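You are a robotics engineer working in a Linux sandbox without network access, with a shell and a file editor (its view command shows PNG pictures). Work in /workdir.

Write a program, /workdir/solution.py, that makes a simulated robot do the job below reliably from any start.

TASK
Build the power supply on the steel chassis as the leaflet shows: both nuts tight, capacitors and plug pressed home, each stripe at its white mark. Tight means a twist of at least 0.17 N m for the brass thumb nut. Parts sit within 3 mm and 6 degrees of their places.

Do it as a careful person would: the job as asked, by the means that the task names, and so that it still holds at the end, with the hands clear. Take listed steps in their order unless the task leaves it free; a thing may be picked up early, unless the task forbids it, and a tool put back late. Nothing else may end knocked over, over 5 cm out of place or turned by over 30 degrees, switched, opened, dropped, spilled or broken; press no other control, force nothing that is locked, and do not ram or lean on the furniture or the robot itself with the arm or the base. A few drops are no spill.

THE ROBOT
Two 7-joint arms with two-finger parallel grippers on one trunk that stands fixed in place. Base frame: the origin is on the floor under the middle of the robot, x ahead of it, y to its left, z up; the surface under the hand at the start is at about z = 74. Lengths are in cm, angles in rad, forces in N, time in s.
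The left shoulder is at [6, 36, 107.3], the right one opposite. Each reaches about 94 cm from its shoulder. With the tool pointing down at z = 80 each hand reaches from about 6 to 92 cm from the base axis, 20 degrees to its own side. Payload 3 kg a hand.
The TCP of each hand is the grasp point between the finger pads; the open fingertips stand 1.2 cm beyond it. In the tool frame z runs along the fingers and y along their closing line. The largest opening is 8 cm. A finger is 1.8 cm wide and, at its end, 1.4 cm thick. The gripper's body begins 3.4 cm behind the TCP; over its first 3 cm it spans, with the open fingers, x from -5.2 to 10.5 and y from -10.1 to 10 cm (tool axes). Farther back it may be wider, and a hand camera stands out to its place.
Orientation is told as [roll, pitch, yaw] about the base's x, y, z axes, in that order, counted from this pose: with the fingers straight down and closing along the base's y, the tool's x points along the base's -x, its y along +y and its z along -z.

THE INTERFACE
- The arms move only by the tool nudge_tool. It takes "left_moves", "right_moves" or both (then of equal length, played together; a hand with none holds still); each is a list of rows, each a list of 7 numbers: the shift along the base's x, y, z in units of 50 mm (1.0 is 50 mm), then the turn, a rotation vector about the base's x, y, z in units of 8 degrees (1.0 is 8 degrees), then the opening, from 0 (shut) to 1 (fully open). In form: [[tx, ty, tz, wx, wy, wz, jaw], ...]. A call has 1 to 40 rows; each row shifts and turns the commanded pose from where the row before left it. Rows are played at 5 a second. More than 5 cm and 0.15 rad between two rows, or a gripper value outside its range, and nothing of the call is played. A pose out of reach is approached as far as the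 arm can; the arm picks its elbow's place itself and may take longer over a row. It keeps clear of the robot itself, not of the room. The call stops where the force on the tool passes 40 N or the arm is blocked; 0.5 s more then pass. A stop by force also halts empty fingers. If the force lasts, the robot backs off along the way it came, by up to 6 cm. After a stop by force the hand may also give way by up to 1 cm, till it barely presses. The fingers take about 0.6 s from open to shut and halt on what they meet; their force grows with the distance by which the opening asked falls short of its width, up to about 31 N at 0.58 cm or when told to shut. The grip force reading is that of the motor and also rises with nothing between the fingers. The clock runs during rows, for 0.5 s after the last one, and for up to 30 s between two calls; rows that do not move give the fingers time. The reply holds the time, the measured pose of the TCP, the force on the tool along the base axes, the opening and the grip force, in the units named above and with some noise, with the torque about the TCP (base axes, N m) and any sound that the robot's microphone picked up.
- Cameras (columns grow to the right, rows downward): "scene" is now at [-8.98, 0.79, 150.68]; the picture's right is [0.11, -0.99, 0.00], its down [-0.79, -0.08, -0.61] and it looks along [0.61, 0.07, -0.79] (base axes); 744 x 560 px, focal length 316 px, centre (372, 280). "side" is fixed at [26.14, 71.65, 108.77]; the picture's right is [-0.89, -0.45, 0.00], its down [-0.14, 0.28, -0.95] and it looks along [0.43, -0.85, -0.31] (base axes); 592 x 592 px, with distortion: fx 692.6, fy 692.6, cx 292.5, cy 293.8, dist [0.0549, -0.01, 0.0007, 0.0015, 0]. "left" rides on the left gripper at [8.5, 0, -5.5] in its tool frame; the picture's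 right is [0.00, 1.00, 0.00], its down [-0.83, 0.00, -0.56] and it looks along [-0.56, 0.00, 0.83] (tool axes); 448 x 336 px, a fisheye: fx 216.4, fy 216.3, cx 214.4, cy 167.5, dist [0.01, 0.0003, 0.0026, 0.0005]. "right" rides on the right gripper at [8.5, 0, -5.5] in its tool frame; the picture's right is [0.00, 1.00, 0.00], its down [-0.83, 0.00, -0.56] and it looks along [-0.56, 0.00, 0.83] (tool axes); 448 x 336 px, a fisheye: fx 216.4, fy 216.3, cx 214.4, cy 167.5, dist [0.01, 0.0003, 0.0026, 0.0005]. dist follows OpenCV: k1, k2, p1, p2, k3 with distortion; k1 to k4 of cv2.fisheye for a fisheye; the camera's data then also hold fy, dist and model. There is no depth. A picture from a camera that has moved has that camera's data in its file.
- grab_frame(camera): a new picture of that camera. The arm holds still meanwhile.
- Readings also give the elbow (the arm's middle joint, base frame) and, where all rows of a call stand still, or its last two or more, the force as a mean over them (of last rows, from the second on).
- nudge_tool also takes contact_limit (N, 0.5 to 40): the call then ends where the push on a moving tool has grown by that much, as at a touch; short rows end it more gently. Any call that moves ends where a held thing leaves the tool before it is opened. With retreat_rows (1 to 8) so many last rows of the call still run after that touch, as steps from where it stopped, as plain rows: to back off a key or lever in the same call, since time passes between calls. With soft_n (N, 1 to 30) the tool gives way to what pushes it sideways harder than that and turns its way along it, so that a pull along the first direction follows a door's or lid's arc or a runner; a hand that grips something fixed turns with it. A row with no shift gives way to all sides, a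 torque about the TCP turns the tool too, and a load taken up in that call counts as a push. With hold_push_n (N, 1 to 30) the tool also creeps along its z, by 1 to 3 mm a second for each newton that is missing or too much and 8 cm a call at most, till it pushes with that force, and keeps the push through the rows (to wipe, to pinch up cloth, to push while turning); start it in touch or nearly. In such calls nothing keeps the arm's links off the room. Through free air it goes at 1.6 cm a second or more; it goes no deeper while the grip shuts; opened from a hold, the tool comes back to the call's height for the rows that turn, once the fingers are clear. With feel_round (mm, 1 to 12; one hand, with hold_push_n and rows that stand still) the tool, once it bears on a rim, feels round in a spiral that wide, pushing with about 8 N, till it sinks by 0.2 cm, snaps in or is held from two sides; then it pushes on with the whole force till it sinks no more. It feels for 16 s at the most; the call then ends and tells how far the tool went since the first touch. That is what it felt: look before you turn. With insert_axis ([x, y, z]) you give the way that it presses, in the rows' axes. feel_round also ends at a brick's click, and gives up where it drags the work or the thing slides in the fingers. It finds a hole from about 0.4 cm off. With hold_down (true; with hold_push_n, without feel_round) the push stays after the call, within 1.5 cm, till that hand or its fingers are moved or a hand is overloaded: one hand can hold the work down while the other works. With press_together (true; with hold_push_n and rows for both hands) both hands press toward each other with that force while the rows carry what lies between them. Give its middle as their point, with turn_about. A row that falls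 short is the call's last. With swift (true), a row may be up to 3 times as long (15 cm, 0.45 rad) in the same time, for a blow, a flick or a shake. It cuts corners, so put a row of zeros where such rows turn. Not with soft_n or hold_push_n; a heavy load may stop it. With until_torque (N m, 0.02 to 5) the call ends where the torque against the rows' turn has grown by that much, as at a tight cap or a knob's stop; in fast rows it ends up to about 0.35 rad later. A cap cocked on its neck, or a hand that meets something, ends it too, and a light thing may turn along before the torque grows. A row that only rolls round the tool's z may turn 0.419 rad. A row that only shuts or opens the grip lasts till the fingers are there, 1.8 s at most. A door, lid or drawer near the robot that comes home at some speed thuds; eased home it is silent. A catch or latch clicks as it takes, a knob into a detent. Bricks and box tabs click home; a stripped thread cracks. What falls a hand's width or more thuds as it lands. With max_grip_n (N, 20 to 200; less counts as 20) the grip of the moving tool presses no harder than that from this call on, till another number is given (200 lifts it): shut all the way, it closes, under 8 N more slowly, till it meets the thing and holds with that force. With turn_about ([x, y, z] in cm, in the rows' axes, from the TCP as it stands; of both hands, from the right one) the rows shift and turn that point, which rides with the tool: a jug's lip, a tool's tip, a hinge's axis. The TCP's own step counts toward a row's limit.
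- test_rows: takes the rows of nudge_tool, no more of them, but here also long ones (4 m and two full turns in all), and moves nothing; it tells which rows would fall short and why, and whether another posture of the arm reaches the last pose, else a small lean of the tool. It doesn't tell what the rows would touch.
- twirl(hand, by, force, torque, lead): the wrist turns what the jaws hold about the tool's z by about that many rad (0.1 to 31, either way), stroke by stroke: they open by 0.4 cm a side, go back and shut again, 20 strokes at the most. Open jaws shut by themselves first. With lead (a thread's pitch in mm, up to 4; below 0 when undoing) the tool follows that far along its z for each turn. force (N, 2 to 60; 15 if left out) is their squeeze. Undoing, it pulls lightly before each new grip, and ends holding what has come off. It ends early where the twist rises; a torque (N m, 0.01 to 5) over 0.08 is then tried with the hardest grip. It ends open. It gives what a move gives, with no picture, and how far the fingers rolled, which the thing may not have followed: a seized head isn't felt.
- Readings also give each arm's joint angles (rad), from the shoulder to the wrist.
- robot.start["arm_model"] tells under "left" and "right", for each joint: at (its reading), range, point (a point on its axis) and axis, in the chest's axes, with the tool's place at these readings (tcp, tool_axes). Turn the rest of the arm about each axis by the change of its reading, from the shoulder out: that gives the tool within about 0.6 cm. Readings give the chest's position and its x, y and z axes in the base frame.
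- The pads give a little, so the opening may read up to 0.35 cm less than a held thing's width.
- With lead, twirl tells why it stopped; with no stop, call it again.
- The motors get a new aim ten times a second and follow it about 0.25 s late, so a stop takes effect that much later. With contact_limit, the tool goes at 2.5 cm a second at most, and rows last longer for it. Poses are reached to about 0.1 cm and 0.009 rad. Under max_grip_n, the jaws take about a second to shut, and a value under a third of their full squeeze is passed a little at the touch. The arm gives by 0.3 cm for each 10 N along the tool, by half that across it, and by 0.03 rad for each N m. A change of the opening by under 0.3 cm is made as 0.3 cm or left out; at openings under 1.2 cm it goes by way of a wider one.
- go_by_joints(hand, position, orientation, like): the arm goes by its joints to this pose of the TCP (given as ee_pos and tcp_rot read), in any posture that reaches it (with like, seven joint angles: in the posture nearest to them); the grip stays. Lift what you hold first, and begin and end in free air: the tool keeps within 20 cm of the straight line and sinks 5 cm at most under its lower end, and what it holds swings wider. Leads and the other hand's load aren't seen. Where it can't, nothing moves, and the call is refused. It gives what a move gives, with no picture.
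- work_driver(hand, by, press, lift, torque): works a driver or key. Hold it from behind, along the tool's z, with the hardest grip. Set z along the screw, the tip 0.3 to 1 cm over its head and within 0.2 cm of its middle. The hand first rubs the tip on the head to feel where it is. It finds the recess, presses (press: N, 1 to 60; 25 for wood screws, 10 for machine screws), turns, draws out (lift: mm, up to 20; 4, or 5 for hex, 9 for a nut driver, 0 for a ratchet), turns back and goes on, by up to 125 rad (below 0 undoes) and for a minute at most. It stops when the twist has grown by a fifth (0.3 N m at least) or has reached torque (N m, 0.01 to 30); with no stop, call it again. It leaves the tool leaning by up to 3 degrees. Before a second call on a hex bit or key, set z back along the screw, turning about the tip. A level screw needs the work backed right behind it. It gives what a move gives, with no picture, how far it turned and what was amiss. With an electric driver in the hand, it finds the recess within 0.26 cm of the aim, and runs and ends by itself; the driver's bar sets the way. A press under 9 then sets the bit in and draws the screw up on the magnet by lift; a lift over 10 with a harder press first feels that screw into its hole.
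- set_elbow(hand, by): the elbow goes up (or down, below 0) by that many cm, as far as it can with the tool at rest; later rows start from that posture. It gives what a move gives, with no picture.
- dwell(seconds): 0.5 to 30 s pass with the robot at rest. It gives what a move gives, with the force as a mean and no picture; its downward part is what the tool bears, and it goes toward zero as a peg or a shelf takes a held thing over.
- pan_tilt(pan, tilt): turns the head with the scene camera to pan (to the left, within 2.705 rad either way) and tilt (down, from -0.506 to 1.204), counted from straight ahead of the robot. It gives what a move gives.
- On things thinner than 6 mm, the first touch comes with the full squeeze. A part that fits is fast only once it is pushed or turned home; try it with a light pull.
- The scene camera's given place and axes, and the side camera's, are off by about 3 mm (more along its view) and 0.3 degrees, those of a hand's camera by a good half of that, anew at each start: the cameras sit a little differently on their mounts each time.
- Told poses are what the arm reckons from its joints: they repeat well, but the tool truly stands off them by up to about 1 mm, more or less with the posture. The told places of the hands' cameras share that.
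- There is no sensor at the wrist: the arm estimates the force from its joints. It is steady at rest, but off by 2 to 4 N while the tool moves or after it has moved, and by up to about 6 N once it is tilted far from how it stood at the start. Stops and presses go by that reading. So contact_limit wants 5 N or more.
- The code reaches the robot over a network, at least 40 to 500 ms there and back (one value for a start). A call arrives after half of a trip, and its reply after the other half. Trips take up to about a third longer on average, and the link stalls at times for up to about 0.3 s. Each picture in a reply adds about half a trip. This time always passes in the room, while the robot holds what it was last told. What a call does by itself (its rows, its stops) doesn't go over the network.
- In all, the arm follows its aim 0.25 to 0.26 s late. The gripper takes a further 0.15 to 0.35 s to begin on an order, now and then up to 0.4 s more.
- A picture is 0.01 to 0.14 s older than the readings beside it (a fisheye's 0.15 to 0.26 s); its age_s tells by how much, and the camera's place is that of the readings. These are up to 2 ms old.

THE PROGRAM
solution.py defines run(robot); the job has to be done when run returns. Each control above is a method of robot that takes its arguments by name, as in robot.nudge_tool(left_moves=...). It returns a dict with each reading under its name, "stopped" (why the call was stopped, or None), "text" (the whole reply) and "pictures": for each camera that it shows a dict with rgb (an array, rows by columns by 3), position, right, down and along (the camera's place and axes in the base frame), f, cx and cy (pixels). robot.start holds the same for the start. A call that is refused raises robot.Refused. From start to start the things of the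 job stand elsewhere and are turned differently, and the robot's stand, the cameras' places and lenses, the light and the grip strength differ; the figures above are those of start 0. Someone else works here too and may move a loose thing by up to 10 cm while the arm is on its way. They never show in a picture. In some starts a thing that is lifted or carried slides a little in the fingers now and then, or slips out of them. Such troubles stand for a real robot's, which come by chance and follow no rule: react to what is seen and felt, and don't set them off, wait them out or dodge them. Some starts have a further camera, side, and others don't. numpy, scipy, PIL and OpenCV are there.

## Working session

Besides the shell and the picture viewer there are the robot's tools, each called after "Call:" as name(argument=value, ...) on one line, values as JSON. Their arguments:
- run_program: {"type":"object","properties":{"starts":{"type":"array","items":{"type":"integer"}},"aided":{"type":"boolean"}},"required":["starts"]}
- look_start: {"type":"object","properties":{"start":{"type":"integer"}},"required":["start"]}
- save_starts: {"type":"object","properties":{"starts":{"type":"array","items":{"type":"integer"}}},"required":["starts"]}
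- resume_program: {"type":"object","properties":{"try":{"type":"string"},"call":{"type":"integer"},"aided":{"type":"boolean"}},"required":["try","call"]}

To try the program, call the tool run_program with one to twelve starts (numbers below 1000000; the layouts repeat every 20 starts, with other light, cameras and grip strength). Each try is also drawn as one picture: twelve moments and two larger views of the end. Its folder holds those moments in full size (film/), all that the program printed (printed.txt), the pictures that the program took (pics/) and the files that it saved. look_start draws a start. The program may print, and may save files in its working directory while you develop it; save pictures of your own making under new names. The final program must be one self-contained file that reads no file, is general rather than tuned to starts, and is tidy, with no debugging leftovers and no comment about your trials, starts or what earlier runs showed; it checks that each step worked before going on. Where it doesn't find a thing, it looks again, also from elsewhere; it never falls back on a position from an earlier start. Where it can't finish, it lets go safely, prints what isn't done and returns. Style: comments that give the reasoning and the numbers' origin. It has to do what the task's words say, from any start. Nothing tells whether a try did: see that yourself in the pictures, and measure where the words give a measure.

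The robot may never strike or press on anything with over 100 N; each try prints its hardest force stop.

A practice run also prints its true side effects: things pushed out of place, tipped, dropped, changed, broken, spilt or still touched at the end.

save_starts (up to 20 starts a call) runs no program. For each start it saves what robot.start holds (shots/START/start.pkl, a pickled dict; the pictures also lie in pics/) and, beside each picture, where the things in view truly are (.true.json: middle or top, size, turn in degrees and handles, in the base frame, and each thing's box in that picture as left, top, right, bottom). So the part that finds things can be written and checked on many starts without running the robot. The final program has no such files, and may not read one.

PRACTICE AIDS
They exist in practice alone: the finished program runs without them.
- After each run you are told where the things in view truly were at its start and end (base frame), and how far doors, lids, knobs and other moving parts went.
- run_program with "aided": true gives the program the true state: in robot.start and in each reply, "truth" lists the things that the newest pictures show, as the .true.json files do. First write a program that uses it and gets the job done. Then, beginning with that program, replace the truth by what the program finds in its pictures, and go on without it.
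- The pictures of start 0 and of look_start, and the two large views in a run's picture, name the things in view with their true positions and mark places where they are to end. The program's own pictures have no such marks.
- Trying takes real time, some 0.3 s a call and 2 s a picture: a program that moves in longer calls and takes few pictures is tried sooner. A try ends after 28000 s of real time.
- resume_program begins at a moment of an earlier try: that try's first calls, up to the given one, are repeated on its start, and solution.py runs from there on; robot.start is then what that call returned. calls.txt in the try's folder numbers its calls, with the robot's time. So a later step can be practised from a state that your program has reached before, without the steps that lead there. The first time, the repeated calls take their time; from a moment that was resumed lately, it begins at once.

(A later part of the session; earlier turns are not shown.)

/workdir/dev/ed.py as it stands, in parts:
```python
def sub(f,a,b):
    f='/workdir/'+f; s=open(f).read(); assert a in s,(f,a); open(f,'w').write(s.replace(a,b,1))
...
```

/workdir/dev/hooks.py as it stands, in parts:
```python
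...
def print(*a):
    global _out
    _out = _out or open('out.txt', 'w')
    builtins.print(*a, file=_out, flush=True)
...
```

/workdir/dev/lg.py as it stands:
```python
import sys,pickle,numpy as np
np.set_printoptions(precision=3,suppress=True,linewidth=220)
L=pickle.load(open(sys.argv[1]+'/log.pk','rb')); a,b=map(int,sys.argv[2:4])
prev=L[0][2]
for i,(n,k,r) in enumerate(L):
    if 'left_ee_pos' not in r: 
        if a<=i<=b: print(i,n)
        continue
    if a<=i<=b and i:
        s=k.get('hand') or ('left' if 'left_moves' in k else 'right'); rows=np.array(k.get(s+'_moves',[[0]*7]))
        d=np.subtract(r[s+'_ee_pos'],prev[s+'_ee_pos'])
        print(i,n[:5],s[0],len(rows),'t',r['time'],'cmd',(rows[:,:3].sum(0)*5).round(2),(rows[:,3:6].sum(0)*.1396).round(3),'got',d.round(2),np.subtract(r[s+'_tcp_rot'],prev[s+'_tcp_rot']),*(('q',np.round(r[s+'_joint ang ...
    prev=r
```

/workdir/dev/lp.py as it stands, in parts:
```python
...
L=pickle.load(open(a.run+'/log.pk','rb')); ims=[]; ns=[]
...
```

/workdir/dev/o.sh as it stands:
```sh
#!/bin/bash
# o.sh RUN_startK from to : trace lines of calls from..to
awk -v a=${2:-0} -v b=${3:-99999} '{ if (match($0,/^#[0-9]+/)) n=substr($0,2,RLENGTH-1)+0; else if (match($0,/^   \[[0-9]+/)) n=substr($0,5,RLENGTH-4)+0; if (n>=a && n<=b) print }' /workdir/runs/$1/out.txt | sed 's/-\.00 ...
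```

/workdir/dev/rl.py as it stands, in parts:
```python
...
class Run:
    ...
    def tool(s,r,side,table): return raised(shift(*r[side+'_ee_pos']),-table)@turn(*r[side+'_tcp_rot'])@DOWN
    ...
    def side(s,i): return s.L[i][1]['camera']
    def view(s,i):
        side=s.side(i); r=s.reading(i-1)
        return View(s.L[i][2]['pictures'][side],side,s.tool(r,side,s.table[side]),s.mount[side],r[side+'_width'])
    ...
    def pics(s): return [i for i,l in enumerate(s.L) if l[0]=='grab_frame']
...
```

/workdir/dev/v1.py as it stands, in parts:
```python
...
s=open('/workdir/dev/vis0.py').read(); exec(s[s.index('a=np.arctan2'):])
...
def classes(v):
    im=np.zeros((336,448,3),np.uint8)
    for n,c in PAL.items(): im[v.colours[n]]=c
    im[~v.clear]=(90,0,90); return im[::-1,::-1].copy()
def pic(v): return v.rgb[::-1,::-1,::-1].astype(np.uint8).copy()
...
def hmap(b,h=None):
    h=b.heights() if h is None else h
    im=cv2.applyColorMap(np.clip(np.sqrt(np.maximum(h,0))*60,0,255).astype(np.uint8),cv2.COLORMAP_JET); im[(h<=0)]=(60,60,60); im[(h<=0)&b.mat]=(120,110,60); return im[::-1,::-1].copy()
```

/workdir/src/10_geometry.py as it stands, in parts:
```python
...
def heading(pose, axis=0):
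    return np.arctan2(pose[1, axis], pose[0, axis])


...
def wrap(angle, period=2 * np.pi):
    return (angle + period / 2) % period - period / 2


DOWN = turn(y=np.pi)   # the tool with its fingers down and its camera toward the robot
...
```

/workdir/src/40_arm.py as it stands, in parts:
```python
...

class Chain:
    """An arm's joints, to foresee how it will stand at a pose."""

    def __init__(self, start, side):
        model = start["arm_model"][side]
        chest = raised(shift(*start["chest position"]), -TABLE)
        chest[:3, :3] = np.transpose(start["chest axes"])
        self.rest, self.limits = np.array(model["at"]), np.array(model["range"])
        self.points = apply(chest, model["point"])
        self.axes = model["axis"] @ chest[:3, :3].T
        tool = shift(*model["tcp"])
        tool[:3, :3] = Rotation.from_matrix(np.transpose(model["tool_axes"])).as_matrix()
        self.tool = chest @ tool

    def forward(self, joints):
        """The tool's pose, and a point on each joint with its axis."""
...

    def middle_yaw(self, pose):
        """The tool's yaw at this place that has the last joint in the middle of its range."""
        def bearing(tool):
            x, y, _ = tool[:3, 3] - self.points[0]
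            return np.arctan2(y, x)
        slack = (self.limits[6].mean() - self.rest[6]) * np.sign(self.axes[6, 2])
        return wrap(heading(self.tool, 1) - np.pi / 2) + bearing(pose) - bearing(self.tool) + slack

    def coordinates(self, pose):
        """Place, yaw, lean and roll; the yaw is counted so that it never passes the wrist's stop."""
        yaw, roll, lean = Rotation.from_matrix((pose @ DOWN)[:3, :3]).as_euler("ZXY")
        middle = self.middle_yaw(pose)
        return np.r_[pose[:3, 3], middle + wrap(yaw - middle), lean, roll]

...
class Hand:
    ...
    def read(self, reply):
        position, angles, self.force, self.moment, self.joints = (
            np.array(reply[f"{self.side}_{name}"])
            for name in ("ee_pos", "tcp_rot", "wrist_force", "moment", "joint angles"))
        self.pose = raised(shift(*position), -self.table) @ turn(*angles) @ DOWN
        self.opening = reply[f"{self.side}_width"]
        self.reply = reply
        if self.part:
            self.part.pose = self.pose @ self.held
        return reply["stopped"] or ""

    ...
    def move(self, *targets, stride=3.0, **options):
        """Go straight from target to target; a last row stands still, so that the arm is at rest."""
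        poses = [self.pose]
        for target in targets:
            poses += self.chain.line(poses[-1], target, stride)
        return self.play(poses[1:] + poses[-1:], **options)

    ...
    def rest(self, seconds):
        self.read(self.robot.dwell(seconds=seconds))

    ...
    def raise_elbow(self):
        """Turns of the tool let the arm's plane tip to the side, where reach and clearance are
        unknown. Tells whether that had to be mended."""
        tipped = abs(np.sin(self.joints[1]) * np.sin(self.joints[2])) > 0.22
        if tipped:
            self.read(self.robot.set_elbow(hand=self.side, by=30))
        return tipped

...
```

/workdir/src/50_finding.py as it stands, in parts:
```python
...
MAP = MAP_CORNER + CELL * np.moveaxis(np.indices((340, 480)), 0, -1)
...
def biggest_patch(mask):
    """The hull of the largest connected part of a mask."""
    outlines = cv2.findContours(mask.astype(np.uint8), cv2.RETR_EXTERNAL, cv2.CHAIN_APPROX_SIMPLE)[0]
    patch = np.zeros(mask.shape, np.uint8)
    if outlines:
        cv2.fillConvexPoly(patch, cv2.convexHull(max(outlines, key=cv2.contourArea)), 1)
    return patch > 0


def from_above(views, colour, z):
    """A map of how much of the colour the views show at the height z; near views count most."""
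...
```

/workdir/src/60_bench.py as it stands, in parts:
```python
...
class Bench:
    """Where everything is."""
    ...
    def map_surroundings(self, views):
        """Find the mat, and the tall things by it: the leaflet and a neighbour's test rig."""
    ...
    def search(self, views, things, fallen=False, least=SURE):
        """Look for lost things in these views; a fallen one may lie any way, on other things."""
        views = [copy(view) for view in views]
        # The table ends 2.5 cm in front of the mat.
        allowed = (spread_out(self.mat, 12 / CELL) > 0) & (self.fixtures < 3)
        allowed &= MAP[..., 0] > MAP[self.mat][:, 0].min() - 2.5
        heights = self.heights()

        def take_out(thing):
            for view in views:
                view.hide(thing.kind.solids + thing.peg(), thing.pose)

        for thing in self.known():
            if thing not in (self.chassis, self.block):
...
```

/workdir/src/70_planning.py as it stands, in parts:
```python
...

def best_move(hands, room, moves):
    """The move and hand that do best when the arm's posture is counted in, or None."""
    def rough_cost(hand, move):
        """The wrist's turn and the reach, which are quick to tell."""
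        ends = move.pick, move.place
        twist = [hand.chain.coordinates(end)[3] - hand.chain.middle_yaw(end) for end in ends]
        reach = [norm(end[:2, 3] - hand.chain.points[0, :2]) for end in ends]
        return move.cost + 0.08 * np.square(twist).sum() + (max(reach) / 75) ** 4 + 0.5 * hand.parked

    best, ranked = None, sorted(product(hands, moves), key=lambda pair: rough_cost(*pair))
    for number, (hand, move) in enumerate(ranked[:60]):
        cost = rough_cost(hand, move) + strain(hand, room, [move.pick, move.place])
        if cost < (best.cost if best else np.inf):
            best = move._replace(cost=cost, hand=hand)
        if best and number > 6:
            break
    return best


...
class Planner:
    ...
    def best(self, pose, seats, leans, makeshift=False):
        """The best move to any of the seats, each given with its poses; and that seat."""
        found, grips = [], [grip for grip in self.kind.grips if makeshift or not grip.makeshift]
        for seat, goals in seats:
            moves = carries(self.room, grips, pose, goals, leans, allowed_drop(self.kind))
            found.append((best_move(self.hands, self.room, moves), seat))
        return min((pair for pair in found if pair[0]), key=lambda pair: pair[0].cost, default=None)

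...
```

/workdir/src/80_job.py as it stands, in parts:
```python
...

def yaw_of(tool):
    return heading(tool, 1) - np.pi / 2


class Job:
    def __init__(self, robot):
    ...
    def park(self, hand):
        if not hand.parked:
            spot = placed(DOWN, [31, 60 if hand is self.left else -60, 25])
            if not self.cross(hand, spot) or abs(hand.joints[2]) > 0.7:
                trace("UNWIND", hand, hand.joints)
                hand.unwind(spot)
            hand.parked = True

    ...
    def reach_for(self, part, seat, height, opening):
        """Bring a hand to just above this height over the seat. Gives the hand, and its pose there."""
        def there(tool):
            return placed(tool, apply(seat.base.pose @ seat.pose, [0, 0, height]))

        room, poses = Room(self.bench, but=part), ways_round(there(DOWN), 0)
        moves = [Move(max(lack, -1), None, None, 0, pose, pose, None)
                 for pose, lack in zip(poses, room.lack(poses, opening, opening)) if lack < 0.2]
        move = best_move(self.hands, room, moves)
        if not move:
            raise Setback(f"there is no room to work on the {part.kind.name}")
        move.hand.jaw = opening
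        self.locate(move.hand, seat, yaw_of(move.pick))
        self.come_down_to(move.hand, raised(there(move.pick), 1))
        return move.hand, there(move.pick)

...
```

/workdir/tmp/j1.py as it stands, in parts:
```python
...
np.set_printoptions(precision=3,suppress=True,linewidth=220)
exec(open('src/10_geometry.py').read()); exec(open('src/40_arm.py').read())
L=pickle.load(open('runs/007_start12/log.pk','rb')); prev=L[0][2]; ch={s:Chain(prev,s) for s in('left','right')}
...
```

```bash
cd /workdir && python3 dev/lg.py runs/017_start28 315 345 q | cut -c1-230; echo; python3 dev/lg.py runs/017_start28 360 402 q | cut -c1-230
```

```text
315 nudge l 3 t 531.5 cmd [ 0.   -0.01 -0.46] [ 0.002 -0.001  0.003] got [ 0.01  0.01 -0.45] [-0.004  0.006  0.008] q [ 0.57  0.33  0.02  2.47 -0.03  0.34 -1.02]  {'contact_limit': 10}
316 nudge l 6 t 533.1 cmd [ 0.    0.   -0.76] [0. 0. 0.] got [-0.05  0.01 -0.49] [0.    0.002 0.   ] q [ 0.57  0.35  0.02  2.47 -0.03  0.33 -1.02] STOP {'contact_limit': 6}
317 nudge l 2 t 534.4 cmd [ 0.    0.   -0.27] [0. 0. 0.] got [0. 0. 0.] [0. 0. 0.] q [ 0.57  0.35  0.02  2.47 -0.03  0.33 -1.02] STOP {'contact_limit': 6}
318 twirl l 1 t 574.8 cmd [0 0 0] [0. 0. 0.] got [-0.01  0.08 -0.11] [ 0.002 -0.007  0.001] q [ 0.32  0.36  0.24  2.47 -0.25  0.33 -0.86]  {'hand': 'left', 'by': 9.42477796076938, 'torque': 0.25, 'lead': 0.8}
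319 nudge l 7 t 577.0 cmd [0. 0. 3.] [0. 0. 0.] got [-0.04  0.    3.  ] [0. 0. 0.] q [ 0.28  0.28  0.29  2.48 -0.2   0.4  -0.9 ]  
320 dwell r 1 t 578.2 cmd [0 0 0] [0. 0. 0.] got [0. 0. 0.] [0. 0. 0.] q [-0.53 -0.52 -0.25  2.81 -0.16  0.85 -0.64]  {'seconds': 0.5}
321 grab_frame
322 nudge l 5 t 580.5 cmd [-0.34 -5.1   2.83] [ 0.004 -0.    -0.006] got [-0.38 -5.16  2.87] [ 0.     0.001 -0.009] q [ 0.34  0.26  0.34  2.4  -0.17  0.5  -0.84]  
323 dwell r 1 t 581.7 cmd [0 0 0] [0. 0. 0.] got [ 0.    0.   -0.01] [0. 0. 0.] q [-0.53 -0.52 -0.25  2.81 -0.16  0.85 -0.64]  {'seconds': 0.5}
324 grab_frame
325 nudge l 6 t 584.1 cmd [ 0.62  7.37 -2.  ] [ 0.003 -0.     0.003] got [ 0.67  7.46 -2.  ] [ 0.007  0.005 -0.002] q [ 0.24  0.23  0.29  2.52 -0.18  0.4  -0.96]  
326 dwell r 1 t 585.3 cmd [0 0 0] [0. 0. 0.] got [-0.01  0.    0.  ] [0. 0. 0.] q [-0.53 -0.52 -0.25  2.81 -0.16  0.85 -0.64]  {'seconds': 0.5}
327 grab_frame
328 nudge l 4 t 588.7 cmd [ 0.28 -0.02  0.  ] [-0.002  0.007  0.082] got [ 0.29 -0.05  0.02] [-0.017  0.003  0.084] q [ 0.24  0.24  0.29  2.5  -0.16  0.43 -0.9 ]  
329 dwell r 1 t 589.9 cmd [0 0 0] [0. 0. 0.] got [0. 0. 0.] [0. 0. 0.] q [-0.53 -0.52 -0.25  2.81 -0.16  0.85 -0.64]  {'seconds': 0.5}
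330 grab_frame
331 nudge l 4 t 592.6 cmd [-0.53 -2.26 -1.53] [-0.005 -0.009  0.   ] got [-0.57 -2.25 -1.6 ] [ 0.011 -0.005  0.   ] q [ 0.3   0.3   0.27  2.48 -0.21  0.38 -0.82]  
332 nudge l 4 t 594.1 cmd [ 0.04 -0.01 -1.23] [0.    0.002 0.   ] got [ 0.09 -0.02 -1.26] [ 0.    -0.002  0.   ] q [ 0.31  0.33  0.25  2.47 -0.24  0.35 -0.8 ]  {'contact_limit': 10}
333 nudge l 1 t 595.0 cmd [-0.04  0.01  0.  ] [0. 0. 0.] got [0.   0.01 0.  ] [0. 0. 0.] q [ 0.31  0.33  0.25  2.47 -0.24  0.35 -0.8 ]  
334 nudge l 1 t 595.9 cmd [-0.04  0.    0.  ] [0. 0. 0.] got [-0.14 -0.04  0.  ] [0. 0. 0.] q [ 0.31  0.33  0.25  2.47 -0.24  0.35 -0.8 ]  
335 nudge l 1 t 596.8 cmd [0.08 0.04 0.  ] [0. 0. 0.] got [0.13 0.04 0.03] [0.    0.    0.002] q [ 0.31  0.33  0.25  2.47 -0.24  0.35 -0.8 ]  
336 nudge l 1 t 597.7 cmd [-0.03  0.    0.  ] [0. 0. 0.] got [-0.05  0.08 -0.04] [ 0.     0.002 -0.002] q [ 0.31  0.33  0.25  2.47 -0.24  0.35 -0.8 ]  
337 nudge l 1 t 598.6 cmd [ 0.01 -0.06  0.  ] [0. 0. 0.] got [ 0.01 -0.08  0.03] [0. 0. 0.] q [ 0.31  0.33  0.25  2.47 -0.24  0.35 -0.8 ]  
338 nudge l 7 t 600.8 cmd [ 0.    0.   -0.99] [0. 0. 0.] got [ 0.02 -0.01 -0.95] [ 0.    -0.002  0.002] q [ 0.32  0.36  0.24  2.46 -0.26  0.33 -0.78]  {'contact_limit': 6}
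339 twirl l 1 t 667.6 cmd [0 0 0] [0. 0. 0.] got [-0.17  0.11 -0.15] [-0.002 -0.002  3.134] q [-0.42  0.61  0.9   2.4  -0.99  0.57 -3.43]  {'hand': 'left', 'by': 31, 'torque': 0.25, 'lead': 0.8}
340 twirl l 1 t 715.5 cmd [0 0 0] [0. 0. 0.] got [-0.19  0.17 -0.17] [-0.005  0.006  0.78 ] q [-0.31  0.54  0.79  2.42 -0.89  0.49 -2.7 ] STOP {'hand': 'left', 'by': 31, 'torque': 0.25, 'lead': 0.8}
341 nudge l 10 t 718.2 cmd [0. 0. 0.] [-0.005 -0.002  1.1  ] got [-0.03  0.    0.  ] [ 0.002  0.005 -5.186] q [-0.12  0.45  0.61  2.44 -0.7   0.41 -1.74]  
342 nudge l 2 t 719.4 cmd [0. 0. 0.] [ 0.    0.   -0.05] got [ 0.01 -0.01  0.02] [ 0.     0.    -0.049] q [-0.12  0.45  0.62  2.44 -0.71  0.41 -1.78]  
343 nudge l 2 t 720.5 cmd [0. 0. 0.] [ 0.    0.   -0.05] got [0.   0.01 0.  ] [ 0.     0.    -0.049] q [-0.13  0.46  0.63  2.44 -0.72  0.42 -1.82]  
344 nudge l 2 t 721.6 cmd [0. 0. 0.] [ 0.    0.   -0.05] got [-0.01  0.   -0.01] [-0.002  0.    -0.054] q [-0.14  0.46  0.64  2.44 -0.73  0.42 -1.87]  
345 nudge l 2 t 722.7 cmd [0. 0. 0.] [ 0.    0.   -0.05] got [-0.01 -0.01  0.  ] [ 0.     0.    -0.051] q [-0.15  0.46  0.65  2.44 -0.74  0.42 -1.91]  

360 nudge l 18 t 744.6 cmd [ 0.37 -5.39  2.93] [-0.006  0.001  1.919] got [ 0.38 -5.43  3.02] [ 0.003 -0.007 -4.364] q [ 0.08  0.31  0.57  2.38 -0.32  0.53 -0.66]  
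361 dwell r 1 t 745.9 cmd [0 0 0] [0. 0. 0.] got [-0.01  0.    0.  ] [0. 0. 0.] q [-0.53 -0.52 -0.25  2.81 -0.16  0.85 -0.64]  {'seconds': 0.5}
362 grab_frame
363 nudge l 6 t 748.2 cmd [ 0.54  7.46 -1.93] [ 0.002 -0.004  0.002] got [ 0.51  7.48 -1.92] [0.002 0.    0.   ] q [-0.03  0.26  0.53  2.51 -0.32  0.43 -0.79]  
364 dwell r 1 t 749.4 cmd [0 0 0] [0. 0. 0.] got [ 0.   -0.01  0.  ] [0. 0. 0.] q [-0.53 -0.52 -0.25  2.81 -0.16  0.85 -0.64]  {'seconds': 0.5}
365 grab_frame
366 nudge l 12 t 755.3 cmd [-16.44 -26.59  -0.75] [ 0.001 -0.004 -0.521] got [-16.5  -26.57  -0.73] [ 0.009  0.007 -0.521] q [ 0.51  0.54  0.62  2.15 -0.56  0.61 -0.56]  
367 set_e l 1 t 757.0 cmd [0 0 0] [0. 0. 0.] got [-0.01 -0.01  0.03] [ 0.    -0.002  0.   ] q [ 1.04  0.44  0.1   2.18 -0.09  0.52 -0.88]  {'hand': 'left', 'by': 30}
368 nudge l 4 t 758.5 cmd [ 0.07 -0.01 -0.5 ] [-0.     0.006 -0.   ] got [ 0.13  0.06 -0.57] [-0.005 -0.005 -0.001] q [ 1.03  0.45  0.11  2.18 -0.09  0.52 -0.89]  
369 dwell r 1 t 759.7 cmd [0 0 0] [0. 0. 0.] got [0. 0. 0.] [0. 0. 0.] q [-0.53 -0.52 -0.25  2.81 -0.16  0.85 -0.64]  {'seconds': 0.5}
370 grab_frame
371 nudge l 5 t 762.0 cmd [ 2.55  4.41 -2.69] [ 0.002 -0.001  0.001] got [ 2.53  4.36 -2.63] [ 0.    -0.001  0.   ] q [ 0.96  0.46  0.09  2.27 -0.1   0.42 -0.96]  
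372 nudge l 2 t 763.1 cmd [ 0.02  0.05 -0.06] [ 0.003 -0.002  0.001] got [ 0.1   0.03 -0.11] [0.    0.001 0.   ] q [ 0.96  0.46  0.09  2.27 -0.1   0.42 -0.96]  {'contact_limit': 10}
373 dwell r 1 t 764.4 cmd [0 0 0] [0. 0. 0.] got [0. 0. 0.] [0. 0. 0.] q [-0.53 -0.52 -0.25  2.81 -0.16  0.85 -0.64]  {'seconds': 0.5}
374 grab_frame
375 nudge l 7 t 767.1 cmd [-0.07  0.   -2.46] [ 0.002 -0.001  0.001] got [-0.1   0.03 -2.37] [0.005 0.005 0.001] q [ 1.    0.52  0.06  2.26 -0.09  0.37 -0.96]  {'contact_limit': 10}
376 nudge l 4 t 768.6 cmd [ 0.    0.   -0.59] [0. 0. 0.] got [-0.02  0.03 -0.66] [0.    0.002 0.   ] q [ 1.    0.54  0.05  2.25 -0.1   0.35 -0.96]  {'contact_limit': 6}
377 nudge l 3 t 770.3 cmd [0. 0. 0.] [0. 0. 0.] got [ 0.   -0.01  0.02] [ 0.    -0.002  0.009] q [ 1.    0.54  0.05  2.25 -0.1   0.35 -0.95]  
378 dwell r 1 t 771.6 cmd [0 0 0] [0. 0. 0.] got [0. 0. 0.] [0. 0. 0.] q [-0.53 -0.52 -0.25  2.81 -0.16  0.85 -0.64]  {'seconds': 0.5}
379 grab_frame
380 nudge l 5 t 773.7 cmd [0.  0.  1.5] [0. 0. 0.] got [0.01 0.02 1.51] [0. 0. 0.] q [ 1.    0.5   0.06  2.26 -0.09  0.38 -0.95]  
381 nudge l 15 t 777.5 cmd [13.1  22.33  5.5 ] [-0.002  0.006  0.474] got [13.09 22.29  5.45] [-0.01   0.006  0.469] q [ 0.64  0.21 -0.07  2.53  0.03  0.4  -1.08]  
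382 dwell r 1 t 778.7 cmd [0 0 0] [0. 0. 0.] got [ 0.   -0.01  0.  ] [0. 0. 0.] q [-0.53 -0.52 -0.25  2.81 -0.16  0.85 -0.64]  {'seconds': 0.5}
383 grab_frame
384 nudge l 8 t 783.3 cmd [ -0.41 -10.2    0.59] [ 0.003 -0.009  0.015] got [ -0.42 -10.22   0.61] [0.007 0.004 0.017] q [ 0.8   0.31 -0.07  2.34  0.03  0.48 -0.89]  
385 nudge l 3 t 784.6 cmd [ 0.01  0.02 -0.64] [-0.001 -0.002 -0.002] got [-0.04  0.1  -0.59] [0. 0. 0.] q [ 0.8   0.32 -0.07  2.35  0.04  0.47 -0.89]  {'contact_limit': 10}
386 dwell r 1 t 785.9 cmd [0 0 0] [0. 0. 0.] got [0. 0. 0.] [0. 0. 0.] q [-0.53 -0.52 -0.25  2.81 -0.16  0.85 -0.64]  {'seconds': 0.5}
387 grab_frame
388 nudge l 3 t 788.5 cmd [ 0.05 -0.07 -0.51] [-0.001 -0.002 -0.002] got [ 0.04 -0.09 -0.58] [ 0.008  0.003 -0.007] q [ 0.81  0.34 -0.07  2.34  0.02  0.45 -0.88]  {'contact_limit': 10}
389 nudge l 5 t 790.3 cmd [ 0.    0.   -0.68] [0. 0. 0.] got [ 0.    0.01 -0.45] [-0.002  0.    -0.001] q [ 0.8   0.35 -0.06  2.34  0.03  0.45 -0.89] STOP {'contact_limit': 6}
390 nudge l 2 t 791.6 cmd [ 0.    0.   -0.23] [0. 0. 0.] got [0. 0. 0.] [0. 0. 0.] q [ 0.8   0.35 -0.06  2.34  0.03  0.45 -0.89] STOP {'contact_limit': 6}
391 twirl l 1 t 822.0 cmd [0 0 0] [0. 0. 0.] got [-0.02  0.05 -0.14] [-0.014 -0.008  3.141] q [-0.13  0.53  0.8   2.3  -0.73  0.58 -3.51]  {'hand': 'left', 'by': 9.42477796076938, 'torque': 0.25, 'lead': 0.8}
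392 nudge l 7 t 824.2 cmd [0. 0. 3.] [0. 0. 0.] got [-0.01  0.03  3.05] [0. 0. 0.] q [-0.25  0.49  0.94  2.31 -0.69  0.64 -3.54]  
393 dwell r 1 t 825.4 cmd [0 0 0] [0. 0. 0.] got [0. 0. 0.] [0. 0. 0.] q [-0.53 -0.52 -0.25  2.81 -0.16  0.85 -0.64]  {'seconds': 0.5}
394 grab_frame
395 nudge l 28 t 828.2 cmd [-0.12 -5.19  2.9 ] [ 0.003  0.001 -3.135] got [ 0.05 -0.79  0.44] [-0.002  0.003 -0.469] q [-0.63  1.42  1.5   2.22 -1.49  1.41 -3.64]  
396 set_e l 1 t 829.3 cmd [0 0 0] [0. 0. 0.] got [-0.05 -0.02 -0.02] [ 0.002  0.    -0.001] q [-0.63  1.42  1.5   2.22 -1.49  1.41 -3.64]  {'hand': 'left', 'by': 30}
397 nudge l 24 t 830.6 cmd [-0.12 -4.38  2.48] [ 0.003 -0.002 -2.665] got [-0.01 -0.02  0.08] [-0.004 -0.002 -0.005] q [-0.64  1.52  1.53  2.22 -1.56  1.5  -3.64]  
398 set_e l 1 t 831.7 cmd [0 0 0] [0. 0. 0.] got [-0.05  0.02 -0.05] [0. 0. 0.] q [-0.64  1.5   1.52  2.22 -1.55  1.48 -3.64]  {'hand': 'left', 'by': 30}
399 nudge l 24 t 833.0 cmd [-0.06 -4.38  2.45] [ 0.006 -0.002 -2.66 ] got [ 0.   -0.01  0.01] [0. 0. 0.] q [-0.64  1.5   1.52  2.22 -1.55  1.48 -3.64]  
400 set_e l 1 t 834.1 cmd [0 0 0] [0. 0. 0.] got [0. 0. 0.] [0. 0. 0.] q [-0.63  1.48  1.52  2.22 -1.53  1.47 -3.64]  {'hand': 'left', 'by': 30}
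401 dwell r 1 t 835.4 cmd [0 0 0] [0. 0. 0.] got [0. 0. 0.] [0. 0. 0.] q [-0.53 -0.52 -0.25  2.81 -0.16  0.85 -0.64]  {'seconds': 0.5}
402 grab_frame
```

```bash
cd /workdir && cat dev/ed.py && python3 - <<'E'
exec(open('dev/ed.py').read())
sub('src/40_arm.py','''        self.tool = chest @ tool
''','''        self.tool = chest @ tool
        self.joints = self.rest
''')
sub('src/40_arm.py','''    def middle_yaw(self, pose):''','''    def slack(self, joints):
        """The yaw that would bring the last joint to the middle of its range."""
        return (self.limits[6].mean() - joints[6]) * np.sign(self.axes[6, 2])

    def middle_yaw(self, pose):''')
sub('src/40_arm.py','''        slack = (self.limits[6].mean() - self.rest[6]) * np.sign(self.axes[6, 2])
        return wrap(heading(self.tool, 1) - np.pi / 2) + bearing(pose) - bearing(self.tool) + slack
''','''        return wrap(yaw_of(self.tool)) + bearing(pose) - bearing(self.tool) + self.slack(self.rest)
''')
sub('src/40_arm.py','''        """Place, yaw, lean and roll; the yaw is counted so that it never passes the wrist's stop."""
        yaw, roll, lean = Rotation.from_matrix((pose @ DOWN)[:3, :3]).as_euler("ZXY")
        middle = self.middle_yaw(pose)
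''','''        """Place, yaw, lean and roll. The yaw is counted so that it never passes the wrist's stops;
        half a turn off the middle, it counts to the side to which the wrist is wound now."""
        yaw, roll, lean = Rotation.from_matrix((pose @ DOWN)[:3, :3]).as_euler("ZXY")
        middle = self.middle_yaw(pose) - 0.15 * self.slack(self.joints)
''')
sub('src/40_arm.py','''class Chain:''','''def yaw_of(tool):
    return heading(tool, 1) - np.pi / 2


class Chain:''')
sub('src/80_job.py','''def yaw_of(tool):
    return heading(tool, 1) - np.pi / 2


''','')
sub('src/40_arm.py','self.force, self.moment, self.joints = (','self.force, self.moment, self.chain.joints = (')
sub('src/40_arm.py','''abs(np.sin(self.joints[1]) * np.sin(self.joints[2])) > 0.22''','''abs(np.sin(self.chain.joints[1:3]).prod()) > 0.22''')
sub('src/80_job.py','abs(hand.joints[2])','abs(hand.chain.joints[2])')
sub('src/80_job.py','hand, hand.joints)','hand, hand.chain.joints)')
sub('src/70_planning.py','''def best_move(hands, room, moves):
    """The move and hand that do best when the arm's posture is counted in, or None."""
    def rough_cost(hand, move):
        """The wrist's turn and the reach, which are quick to tell."""
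        ends = move.pick, move.place
        twist = [hand.chain.coordinates(end)[3] - hand.chain.middle_yaw(end) for end in ends]
''','''def best_move(hands, room, moves, seat):
    """The move and hand that do best when the arm's posture is counted in, or None."""
    def rough_cost(hand, move):
        """The wrist's turn and the reach, which are quick to tell. A nut is run down in strokes
        of half a turn, for which the wrist best starts wound back by half of that."""
        ends, wound = (move.pick, move.place), 1.5 * (seat.way == "screw")
        twist = [hand.chain.coordinates(end)[3] - hand.chain.middle_yaw(end) - wound for end in ends]
''')
sub('src/70_planning.py','best_move(self.hands, self.room, moves)','best_move(self.hands, self.room, moves, seat)')
sub('src/80_job.py','best_move(self.hands, room, moves)','best_move(self.hands, room, moves, seat)')
E
grep -n "\.joints\|\.force" src/*.py dev/*.py | cut -c1-140; W=170 dev/o.sh 017_start22 0 100 | tail -32
```

```text
def sub(f,a,b):
    f='/workdir/'+f; s=open(f).read(); assert a in s,(f,a); open(f,'w').write(s.replace(a,b,1))
def cut(f,a,b,new):
    f='/workdir/'+f; s=open(f).read(); i=s.index(a); j=s.index(b,i) if b else len(s); open(f,'w').write(s[:i]+new+s[j:])
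src/40_arm.py:30:        self.joints = self.rest
src/40_arm.py:68:        middle = self.middle_yaw(pose) - 0.15 * self.slack(self.joints)
src/40_arm.py:103:        position, angles, self.force, self.moment, self.chain.joints = (
src/40_arm.py:211:        tipped = abs(np.sin(self.chain.joints[1:3]).prod()) > 0.22
src/80_job.py:47:            if not self.cross(hand, spot) or abs(hand.chain.joints[2]) > 0.7:
src/80_job.py:48:                trace("UNWIND", hand, hand.chain.joints)
dev/hooks.py:32:    print(f'{tag:14s} #{h.robot.n} t={h.reply["time"]} {h.side[0]} p', h.pose[:3, 3].round(2), 'F', h.force, 'M', h.reply[h.
dev/tr.py:4:    if isinstance(a, Hand): return f'{a.side[0]} p{fmt(a.pose[:3, 3])} F{a.force} w{a.opening}'
dev/x2.py:2:    f0 = h.force.copy()
dev/x2.py:4:        h.play([up(h.aim, -step)] * 2); print('    ', (h.pose[:3, 3] - T[:3, 3]).round(2), (h.force - f0).round(1), h.opening)
dev/x2.py:5:        if (h.force - f0)[2] > fmax: break
dev/x2.py:42:        r = h.read(robot.twirl(hand=h.side, by=31, torque=.22, lead=.8, force=20)); h.aim = h.pose; h.jaw = float(h.opening); s
dev/x4.py:4:    L.move(placed(DOWN, [35, 48, 98])); print(L.joints)
dev/x4.py:9:            h.move(T, stride=2); q = h.joints; p = h.pose; t = h.reply['time']
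dev/x4.py:10:            h.read(robot.set_elbow(hand=h.side, by=30)); print('elbow', q, h.joints, difference(h.pose, p), h.reply['time'] - t
dev/x4.py:11:            h.move(at(T, 79.5), stride=.5); h.move(at(T, 74.8), stride=.12, contact_limit=6); print('TOUCH', lean, roll, h.pose
dev/x4.py:28:        r = h.read(robot.twirl(hand=h.side, by=31, torque=.24, lead=.8)); h.aim = h.pose; h.jaw = float(h.opening); show(h, 'tw
dev/x5.py:9:            print('TOUCH', lean, roll, h.pose[2, 3] - 74, h.chain.coordinates(h.pose)[3:] / DEG, h.force, h.moment, h.joints, h.
dev/xlib.py:65:    q = h.joints.copy(); 
dev/xlib.py:69:    h.read(h.robot.go_by_joints(hand=h.side, position=T[:3, 3].tolist(), orientation=Rotation.from_matrix((T @ DOWN)[:3, :3])
#77 search rubber disc [41.22 30.80 2.30] err[-.08 0 0] tilt 0 [1.00 .25]
#77 search steel disc [54.71 27.03 2.45] err[.01 .03 .15] tilt 0 [1.19 .23 .20 .19]
#77 search wooden block [54.24 -15.45 .59] err[-.06 .05 -.11] y-90 tilt 0 [1.19]
#77 search heat sink [41.82 -22.81 1.02] err[.02 -.01 .02] y13 tilt 0 [1.17]
#77 search thumb nut [40.39 -13.30 1.13] err[-.01 0 -.07] tilt 0 [1.38]
#77 search thumb nut
#77 search rectifier [41.38 -2.80 .83] err[-.02 0 -.07] y-133 tilt 0 [1.07 .07]
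Traceback (most recent call last):
  File "solution.py", line 2000, in run
    try: _run(SPY)
         ~~~~^^^^^
  File "solution.py", line 1938, in run
    Job(robot).build()
    ~~~~~~~~~~~~~~~~^^
  File "solution.py", line 1930, in build
    going = skip(11 - len(todo)) or self.persist(partial(self.install, kind, seat), things)
                                    ~~~~~~~~~~~~^^^^^^^^^^^^^^^^^^^^^^^^^^^^^^^^^^^^^^^^^^^
  File "solution.py", line 1911, in persist
    self.find_lost(needed)
    ~~~~~~~~~~~~~~^^^^^^^^
  File "solution.py", line 1590, in find_lost
    self.bench.search(views, missing(), fallen=True, least=CONVINCING if places is rounds[-1] else SURE)
    ~~~~~~~~~~~~~~~~~^^^^^^^^^^^^^^^^^^^^^^^^^^^^^^^^^^^^^^^^^^^^^^^^^^^^^^^^^^^^^^^^^^^^^^^^^^^^^^^^^^^
  File "solution.py", line 1189, in search
    places = [place for rests, where in choices for place in likely_places(kind, rests, views, where, 6)]
                                                             ~~~~~~~~~~~~~^^^^^^^^^^^^^^^^^^^^^^^^^^^^^^
  File "solution.py", line 1066, in likely_places
    best *= allowed & (best == spread_out(best, 2 / CELL))
            ~~~~~~~~^~~~~~~~~~~~~~~~~~~~~~~~~~~~~~~~~~~~~~
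TypeError: ufunc 'bitwise_and' not supported for the input types, and the inputs could not be safely coerced to any supported types according to the casting rule ''safe''

END 86 21 181.2 33.46118975
```

```bash
cd /workdir && cat dev/v1.py | head -40; cat > tmp/s1.py <<'E'
exec(open('/workdir/dev/rl.py').read())
R=Run('runs/017_start22'); print(R.pics())
for i in R.pics():
    print(i,R.side(i),R.view(i).tool[:3,3].round(0),[ (t['centre']) for t in R.L[i][2].get('truth',[]) if 'nut' in t['name']])
E
python3 tmp/s1.py; cat dev/lp.py
```

```text
import sys,glob,time,pickle,os,json
os.environ['OMP_NUM_THREADS']='1'; os.environ['OPENBLAS_NUM_THREADS']='1'
sys.path.insert(0,'/workdir/dev')
from ortho import load,truth,tile
for f in sorted(glob.glob('/workdir/src/*.py')): exec(compile(open(f).read(),f,'exec'))
np.set_printoptions(precision=3,suppress=True,linewidth=200)
s=open('/workdir/dev/vis0.py').read(); exec(s[s.index('a=np.arctan2'):])
def tpose(t):
    n=t['name']; c=np.array(t['centre']); y=t['yaw']*DEG
    if n=='blue capacitor': return shift(*c)@(turn(z=y+np.pi/2)@turn(x=-np.pi/2)@turn(z=np.pi/2) if t['tilt']>45 else turn(z=y+np.pi))@shift(0,0,-1.8)
    if n=='orange terminal plug': return shift(*c)@turn(z=y)@turn(x=t['tilt']*DEG)@turn(z=np.pi)@shift(0,0,-.55)
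    return shift(*c[:2],t['foot_top_z'][0])@turn(z=y)
SOL={'steel chassis':chassis_solids(),'rubber disc':disc_solids(2.6),'steel disc':disc_solids(2.4),'ring transformer':transformer_solids(),'finned heat sink':sink_solids(),'square rectifier':rectifier_solids(),'brass thumb nut':nut_solids(),'blue capacitor':capacitor_solids(),'orange terminal plug':plug_solids(),'capacitor block':block_solids()}
KN={'steel chassis':CHASSIS,'capacitor block':BLOCK,'rubber disc':RUBBER_DISC,'steel disc':STEEL_DISC,'ring transformer':TRANSFORMER,'finned heat sink':SINK,'square rectifier':RECTIFIER,'brass thumb nut':NUT,'blue capacitor':CAPACITOR,'orange terminal plug':PLUG}
PAL={'grey':(190,190,190),'mat':(120,110,60),'green':(0,200,0),'blue':(255,0,0),'orange':(0,90,255),'brass':(0,255,255),'wood':(120,160,220),'dark':(0,0,0)}
def classes(v):
    im=np.zeros((336,448,3),np.uint8)
    for n,c in PAL.items(): im[v.colours[n]]=c
    im[~v.clear]=(90,0,90); return im[::-1,::-1].copy()
def pic(v): return v.rgb[::-1,::-1,::-1].astype(np.uint8).copy()
def trace(*a): pass
_tp=tpose
def tpose(t): return raised(_tp(t),-74)@shift(8*(t['name']=='steel chassis'),0,0)
def oldview(f):
    r,p=load(f); return r,View(p,None,raised(toolof(r),-74),inv(toolof(r))@told_camera(p),r['width'])
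def err(K,pose,T):
    n=[k for k,v in KN.items() if v is K][0]
    tt=min((t for t in T if t['name']==n),key=lambda t:apart(tpose(t),pose),default=None)
    if tt is None: return 99,0
    d=difference(pose,tpose(tt))
    return norm(apply(pose,K.middle)-apply(tpose(tt),K.middle)), (abs(wrap(d[5],K.period)) if K.period and tilt(pose)<.1 else np.arccos(np.clip(pose[:3,2]@tpose(tt)[:3,2],-1,1)))/DEG
def hmap(b,h=None):
    h=b.heights() if h is None else h
    im=cv2.applyColorMap(np.clip(np.sqrt(np.maximum(h,0))*60,0,255).astype(np.uint8),cv2.COLORMAP_JET); im[(h<=0)]=(60,60,60); im[(h<=0)&b.mat]=(120,110,60); return im[::-1,::-1].copy()
[8, 11, 14, 17, 23, 26, 29, 32, 35, 42, 45, 50, 53, 59, 64, 67, 72, 77, 80, 83, 86]
8 right [ 55. -28.  20.] [[40.4, -13.3, 75.2], [30.5, -15.8, 75.2]]
11 right [55. -7. 20.] [[40.4, -13.3, 75.2], [30.5, -15.8, 75.2]]
14 right [37. -7. 20.] [[40.4, -13.3, 75.2], [30.5, -15.8, 75.2]]
17 right [ 37. -28.  20.] [[40.4, -13.3, 75.2], [30.5, -15.8, 75.2]]
23 left [37. 32. 20.] [[40.4, -13.3, 75.2], [30.5, -15.8, 75.2]]
26 left [37. 12. 20.] [[40.4, -13.3, 75.2], [30.5, -15.8, 75.2]]
29 left [55. 32. 20.] [[40.4, -13.3, 75.2], [30.5, -15.8, 75.2]]
32 left [55. 12. 20.] [[40.4, -13.3, 75.2], [30.5, -15.8, 75.2]]
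35 left [52. -3. 10.] [[40.4, -13.3, 75.2], [30.5, -15.8, 75.2]]
42 left [53. -3. 10.] [[40.4, -13.3, 75.2], [30.5, -15.8, 75.2]]
45 left [52. -3. 10.] [[40.4, -13.3, 75.2], [30.5, -15.8, 75.2]]
50 left [53. -3. 10.] [[40.4, -13.3, 75.2], [30.5, -15.8, 75.2]]
53 left [52. -3. 10.] [[40.4, -13.3, 75.2], [30.5, -15.8, 75.2]]
59 right [52. -3. 10.] [[40.4, -13.3, 75.2], [30.5, -15.8, 75.2]]
64 right [52. -3. 10.] [[40.4, -13.3, 75.2], [30.5, -15.8, 75.2]]
67 right [52. -3. 10.] [[40.4, -13.3, 75.2], [30.5, -15.8, 75.2]]
72 right [52. -3. 10.] [[40.4, -13.3, 75.2], [30.5, -15.8, 75.2]]
77 right [52. -3. 10.] [[40.4, -13.3, 75.2], [30.5, -15.8, 75.2]]
80 right [ 35. -29.  16.] [[40.4, -13.3, 75.2], [30.5, -15.8, 75.2]]
83 right [ 50. -29.  16.] [[40.4, -13.3, 75.2], [30.5, -15.8, 75.2]]
86 right [ 65. -29.  16.] [[40.4, -13.3, 75.2], [30.5, -15.8, 75.2]]
# lp.py RUN call... : montage of the pictures of these calls
import sys,pickle,cv2,numpy as np,argparse
a=argparse.ArgumentParser(); a.add_argument('run'); a.add_argument('n',nargs='+'); a.add_argument('-c',type=int,default=3); a.add_argument('-s',type=float,default=1); a.add_argument('-b',default='')
a=a.parse_args()
L=pickle.load(open(a.run+'/log.pk','rb')); ims=[]; ns=[]
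for n in a.n:
    if ':' in n: ns+=list(range(*map(int,n.split(':'))))
    else: ns.append(int(n))
for i in ns:
    if i>=len(L): break
    for k,p in (L[i][2].get('pictures') or {}).items():
        im=p['rgb'][::-1,::-1,::-1] if k in('left','right') else p['rgb'][...,::-1]
        if a.b:
            x0,y0,x1,y1=map(int,a.b.split(',')); im=im[y0:y1,x0:x1]
        im=cv2.resize(im,None,fx=a.s,fy=a.s,interpolation=cv2.INTER_CUBIC if a.s>=1 else cv2.INTER_AREA)
        cv2.putText(im,f'{i}{k[0]}',(3,14),0,0.45,(0,255,255),1); ims.append(im)
h=max(i.shape[0] for i in ims); w=max(i.shape[1] for i in ims); c=min(a.c,len(ims)); n=-(-len(ims)//c)
M=np.zeros((n*h,c*w,3),np.uint8)
for k,i in enumerate(ims): M[k//c*h:k//c*h+i.shape[0],k%c*w:k%c*w+i.shape[1]]=i
cv2.imwrite('/workdir/tmp/m.png',M)
```

```bash
cd /workdir && cat > tmp/s1.py <<'E'
exec(open('/workdir/dev/rl.py').read())
R=Run('runs/017_start22'); V=[R.view(i) for i in R.pics()[:8]]
b=Bench(); b.map_surroundings(V); print(MAP[b.mat].min(0),MAP[b.mat].max(0))
def trace(tag,t,f): print(t.kind.name,[(round(s.score,2),s.pose[:3,3].round(1)) for s in f if s][:3])
b.search(V,b.things)
im=np.vstack([np.hstack([pic(V[2]),pic(V[3])]),np.hstack([classes(V[2]),classes(V[3])])])
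h=hmap(b); fa=(from_above(V,'brass',1.2)*255).astype(np.uint8)[::-1,::-1]
r=np.vstack([h[4:],np.dstack([fa]*3)[4:]])
cv2.imwrite('tmp/m.png',np.hstack([im,r]))
E
python3 tmp/s1.py
```

```text
[ 33.25 -25.25] [72.5 34. ]
chassis [(np.float64(1.36), array([52.3, -3. , -0.1]))]
transformer [(np.float64(1.57), array([37.7, 12. ,  0. ]))]
capacitor [(np.float64(1.18), array([ 63.5, -23.2,   1.5])), (np.float64(1.23), array([ 51.1, -23.1,   1.5]))]
capacitor [(np.float64(1.17), array([ 63.5, -23.2,   1.5]))]
plug [(np.float64(1.16), array([39.6, -8.9,  0.7]))]
rubber disc [(np.float64(1.09), array([41.3, 30.8,  2.1])), (np.float64(1.21), array([48. , 28.9,  2.1])), (np.float64(0.26), array([ 42.1, -22.2,   1.7]))]
rubber disc [(np.float64(0.99), array([41.2, 30.8,  2.2])), (np.float64(0.26), array([ 42.1, -22.2,   1.7]))]
steel disc [(np.float64(1.19), array([54.7, 27. ,  2.3])), (np.float64(0.2), array([68., 25.,  2.])), (np.float64(0.16), array([66.8, -6.4,  2.2]))]
wooden block [(np.float64(1.19), array([ 54.2, -15.4,  -0.1]))]
heat sink [(np.float64(1.18), array([ 41.8, -22.8,  -0. ]))]
thumb nut [(np.float64(1.37), array([ 40.4, -13.3,  -0.1]))]
thumb nut []
rectifier [(np.float64(1.06), array([41.4, -2.8, -0.1])), (np.float64(0.17), array([ 52.5, -26.8,   0. ]))]
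```

View /workdir/tmp/m.png

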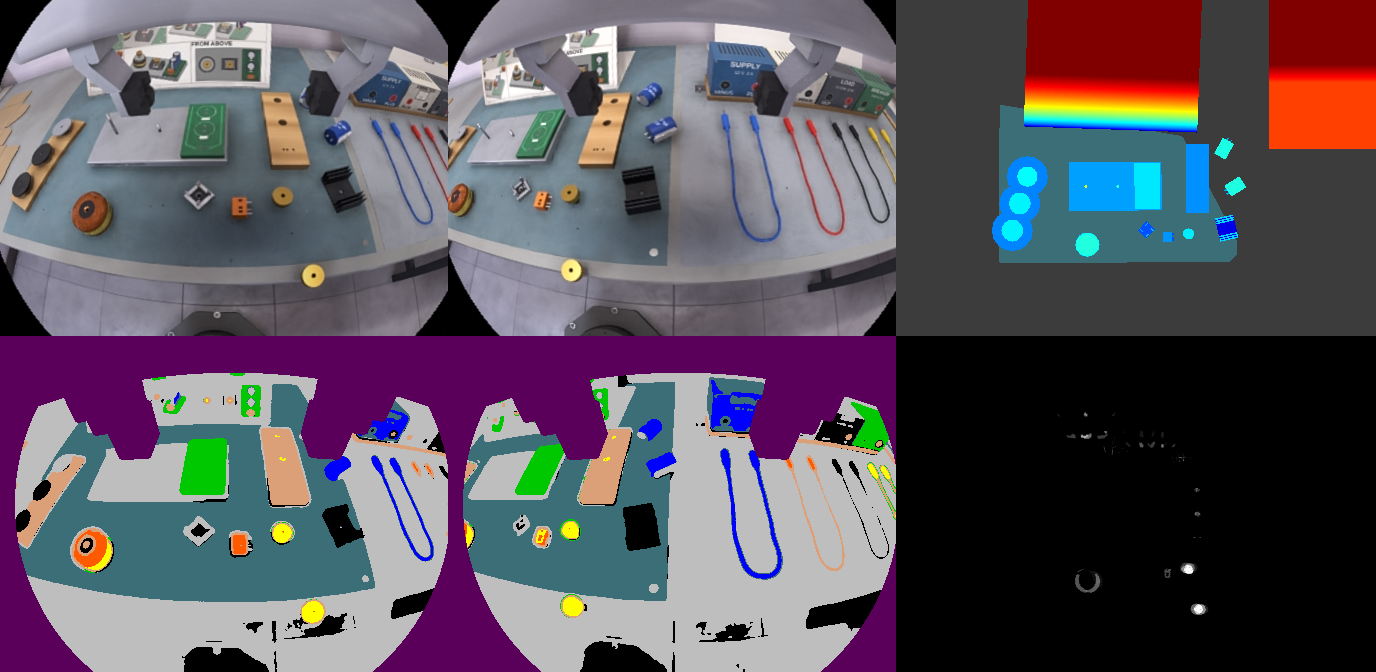

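```bash
cd /workdir && python3 - <<'E'
exec(open('dev/ed.py').read())
sub('src/50_finding.py','''    """The hull of the largest connected part of a mask."""''','''    """The rectangle round the largest connected part of a mask."""''')
sub('src/50_finding.py','''        cv2.fillConvexPoly(patch, cv2.convexHull(max(outlines, key=cv2.contourArea)), 1)
''','''        rectangle = cv2.boxPoints(cv2.minAreaRect(max(outlines, key=cv2.contourArea)))
        cv2.fillConvexPoly(patch, np.rint(rectangle).astype(np.int32), 1)
''')
sub('src/60_bench.py','''        # The table ends 2.5 cm in front of the mat.
''','''        # Things are laid out on the mat and moved by up to 10 cm; the table ends just in front of it.
''')
sub('src/60_bench.py','min() - 2.5','min() - 5')
E
cat tmp/f1.py; W=170 dev/o.sh 017_start21 0 900 | tail -42 | head -24
```

```text
exec(open('/workdir/dev/v1.py').read())
ims=[]
def trace(w,thing,found):
    f=sorted(filter(None,found),key=lambda s:-s.score); e=[err(s.kind,s.pose,T) for s in f]
    print(thing.kind.name[:4],(f'{f[0].score:.2f}/{max([s.score for s,x in zip(f,e) if x[0]>1.5],default=0):.2f}'.replace('0.','.')+(f' BAD e{e[0][0]:.1f} a{e[0][1]:.0f}' if e[0][0]>.5 or e[0][1]>3 else '')) if f else 'NONE',end=' ')
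for k in sys.argv[2:]:
    views=[];T=[]
    for f in sorted(glob.glob(f'runs/005_start{k}/survey_*.pkl')):
        r,v=oldview(f); views.append(v); T+=r['truth']
    t0=time.time(); b=Bench(); b.map_surroundings(views); b.search(views,b.lost()); print(k,round(time.time()-t0,1)); ims.append(hmap(b))
tile(ims,3,f'tmp/m{sys.argv[1]}.png')
   [415 twirl t=814.3]  | fingers rolled: 9.425 / strokes: 5
#415 down l p[59.86 3.94 8.38] F[ 0.6  0.3 -0.1] w3.83 [-.03 .02 -.33]
#424 base chassi [58.59 -3.36 3.09] err[-.01 -.06 -.01] y-100 0.92 [0 0 -.01 0 0 0]
#424 part thumb  [59.84 3.94 7.02] err[.04 .04 .02] 0.80 1.38 [-.02 .02 .32 0 0 0]
#424 seated? [0 .02 .32] 0.00 0.00
#427 base chassi [58.61 -3.37 3.09] err[.01 -.07 -.01] y-100 0.91 [.01 -.01 -.01 0 0 0]
   [434 twirl t=902.4]  | fingers rolled: 18.85 / strokes: 7
   [435 twirl t=957.6] the twist at the wrist rose to the torque asked for | fingers rolled: 9.495 / strokes: 6
#435 twirl l p[59.85 4.00 8.13] F[ 0.4  0.8 -0.3] w3.58 -0.33
#450 wring -0.04 [.34 .26 .32 .55 .33 .48]
#465 base chassi [58.56 -3.32 3.09] err[-.04 -.02 -.01] y-100 0.91 [-.05 .05 -.01 0 0 0]
#465 part thumb  [59.86 4.00 6.70] err[.06 0 0] 0.80 1.39 [.01 .07 -.01 0 0 0]
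#465 seated? [-.03 .06 -.01] 0.00 0.00
#474 block [.87 288.14] [.89 326.13] [.02 3.88] [.21 38.95]
#474 move ===== plug right lay grip 1 gap 0.80 bite 0.50 cost 4.47 [47.72 -24.79 2.02 -.13 0 0] [42.00 4.85 2.02 3.14 0 0]
#477 part plug [47.92 -25.26 .67] err[-2.28 -7.16 -.03] y171 t90 0.00 -0.00 [.25 -.12 0 0 0 .02]
Setback: the plug is not where it was.
Traceback (most recent call last):
  File "solution.py", line 2000, in run
    try: _run(SPY)
         ~~~~^^^^^
  File "solution.py", line 1938, in run
    Job(robot).build()
    ~~~~~~~~~~~~~~~~^^
```

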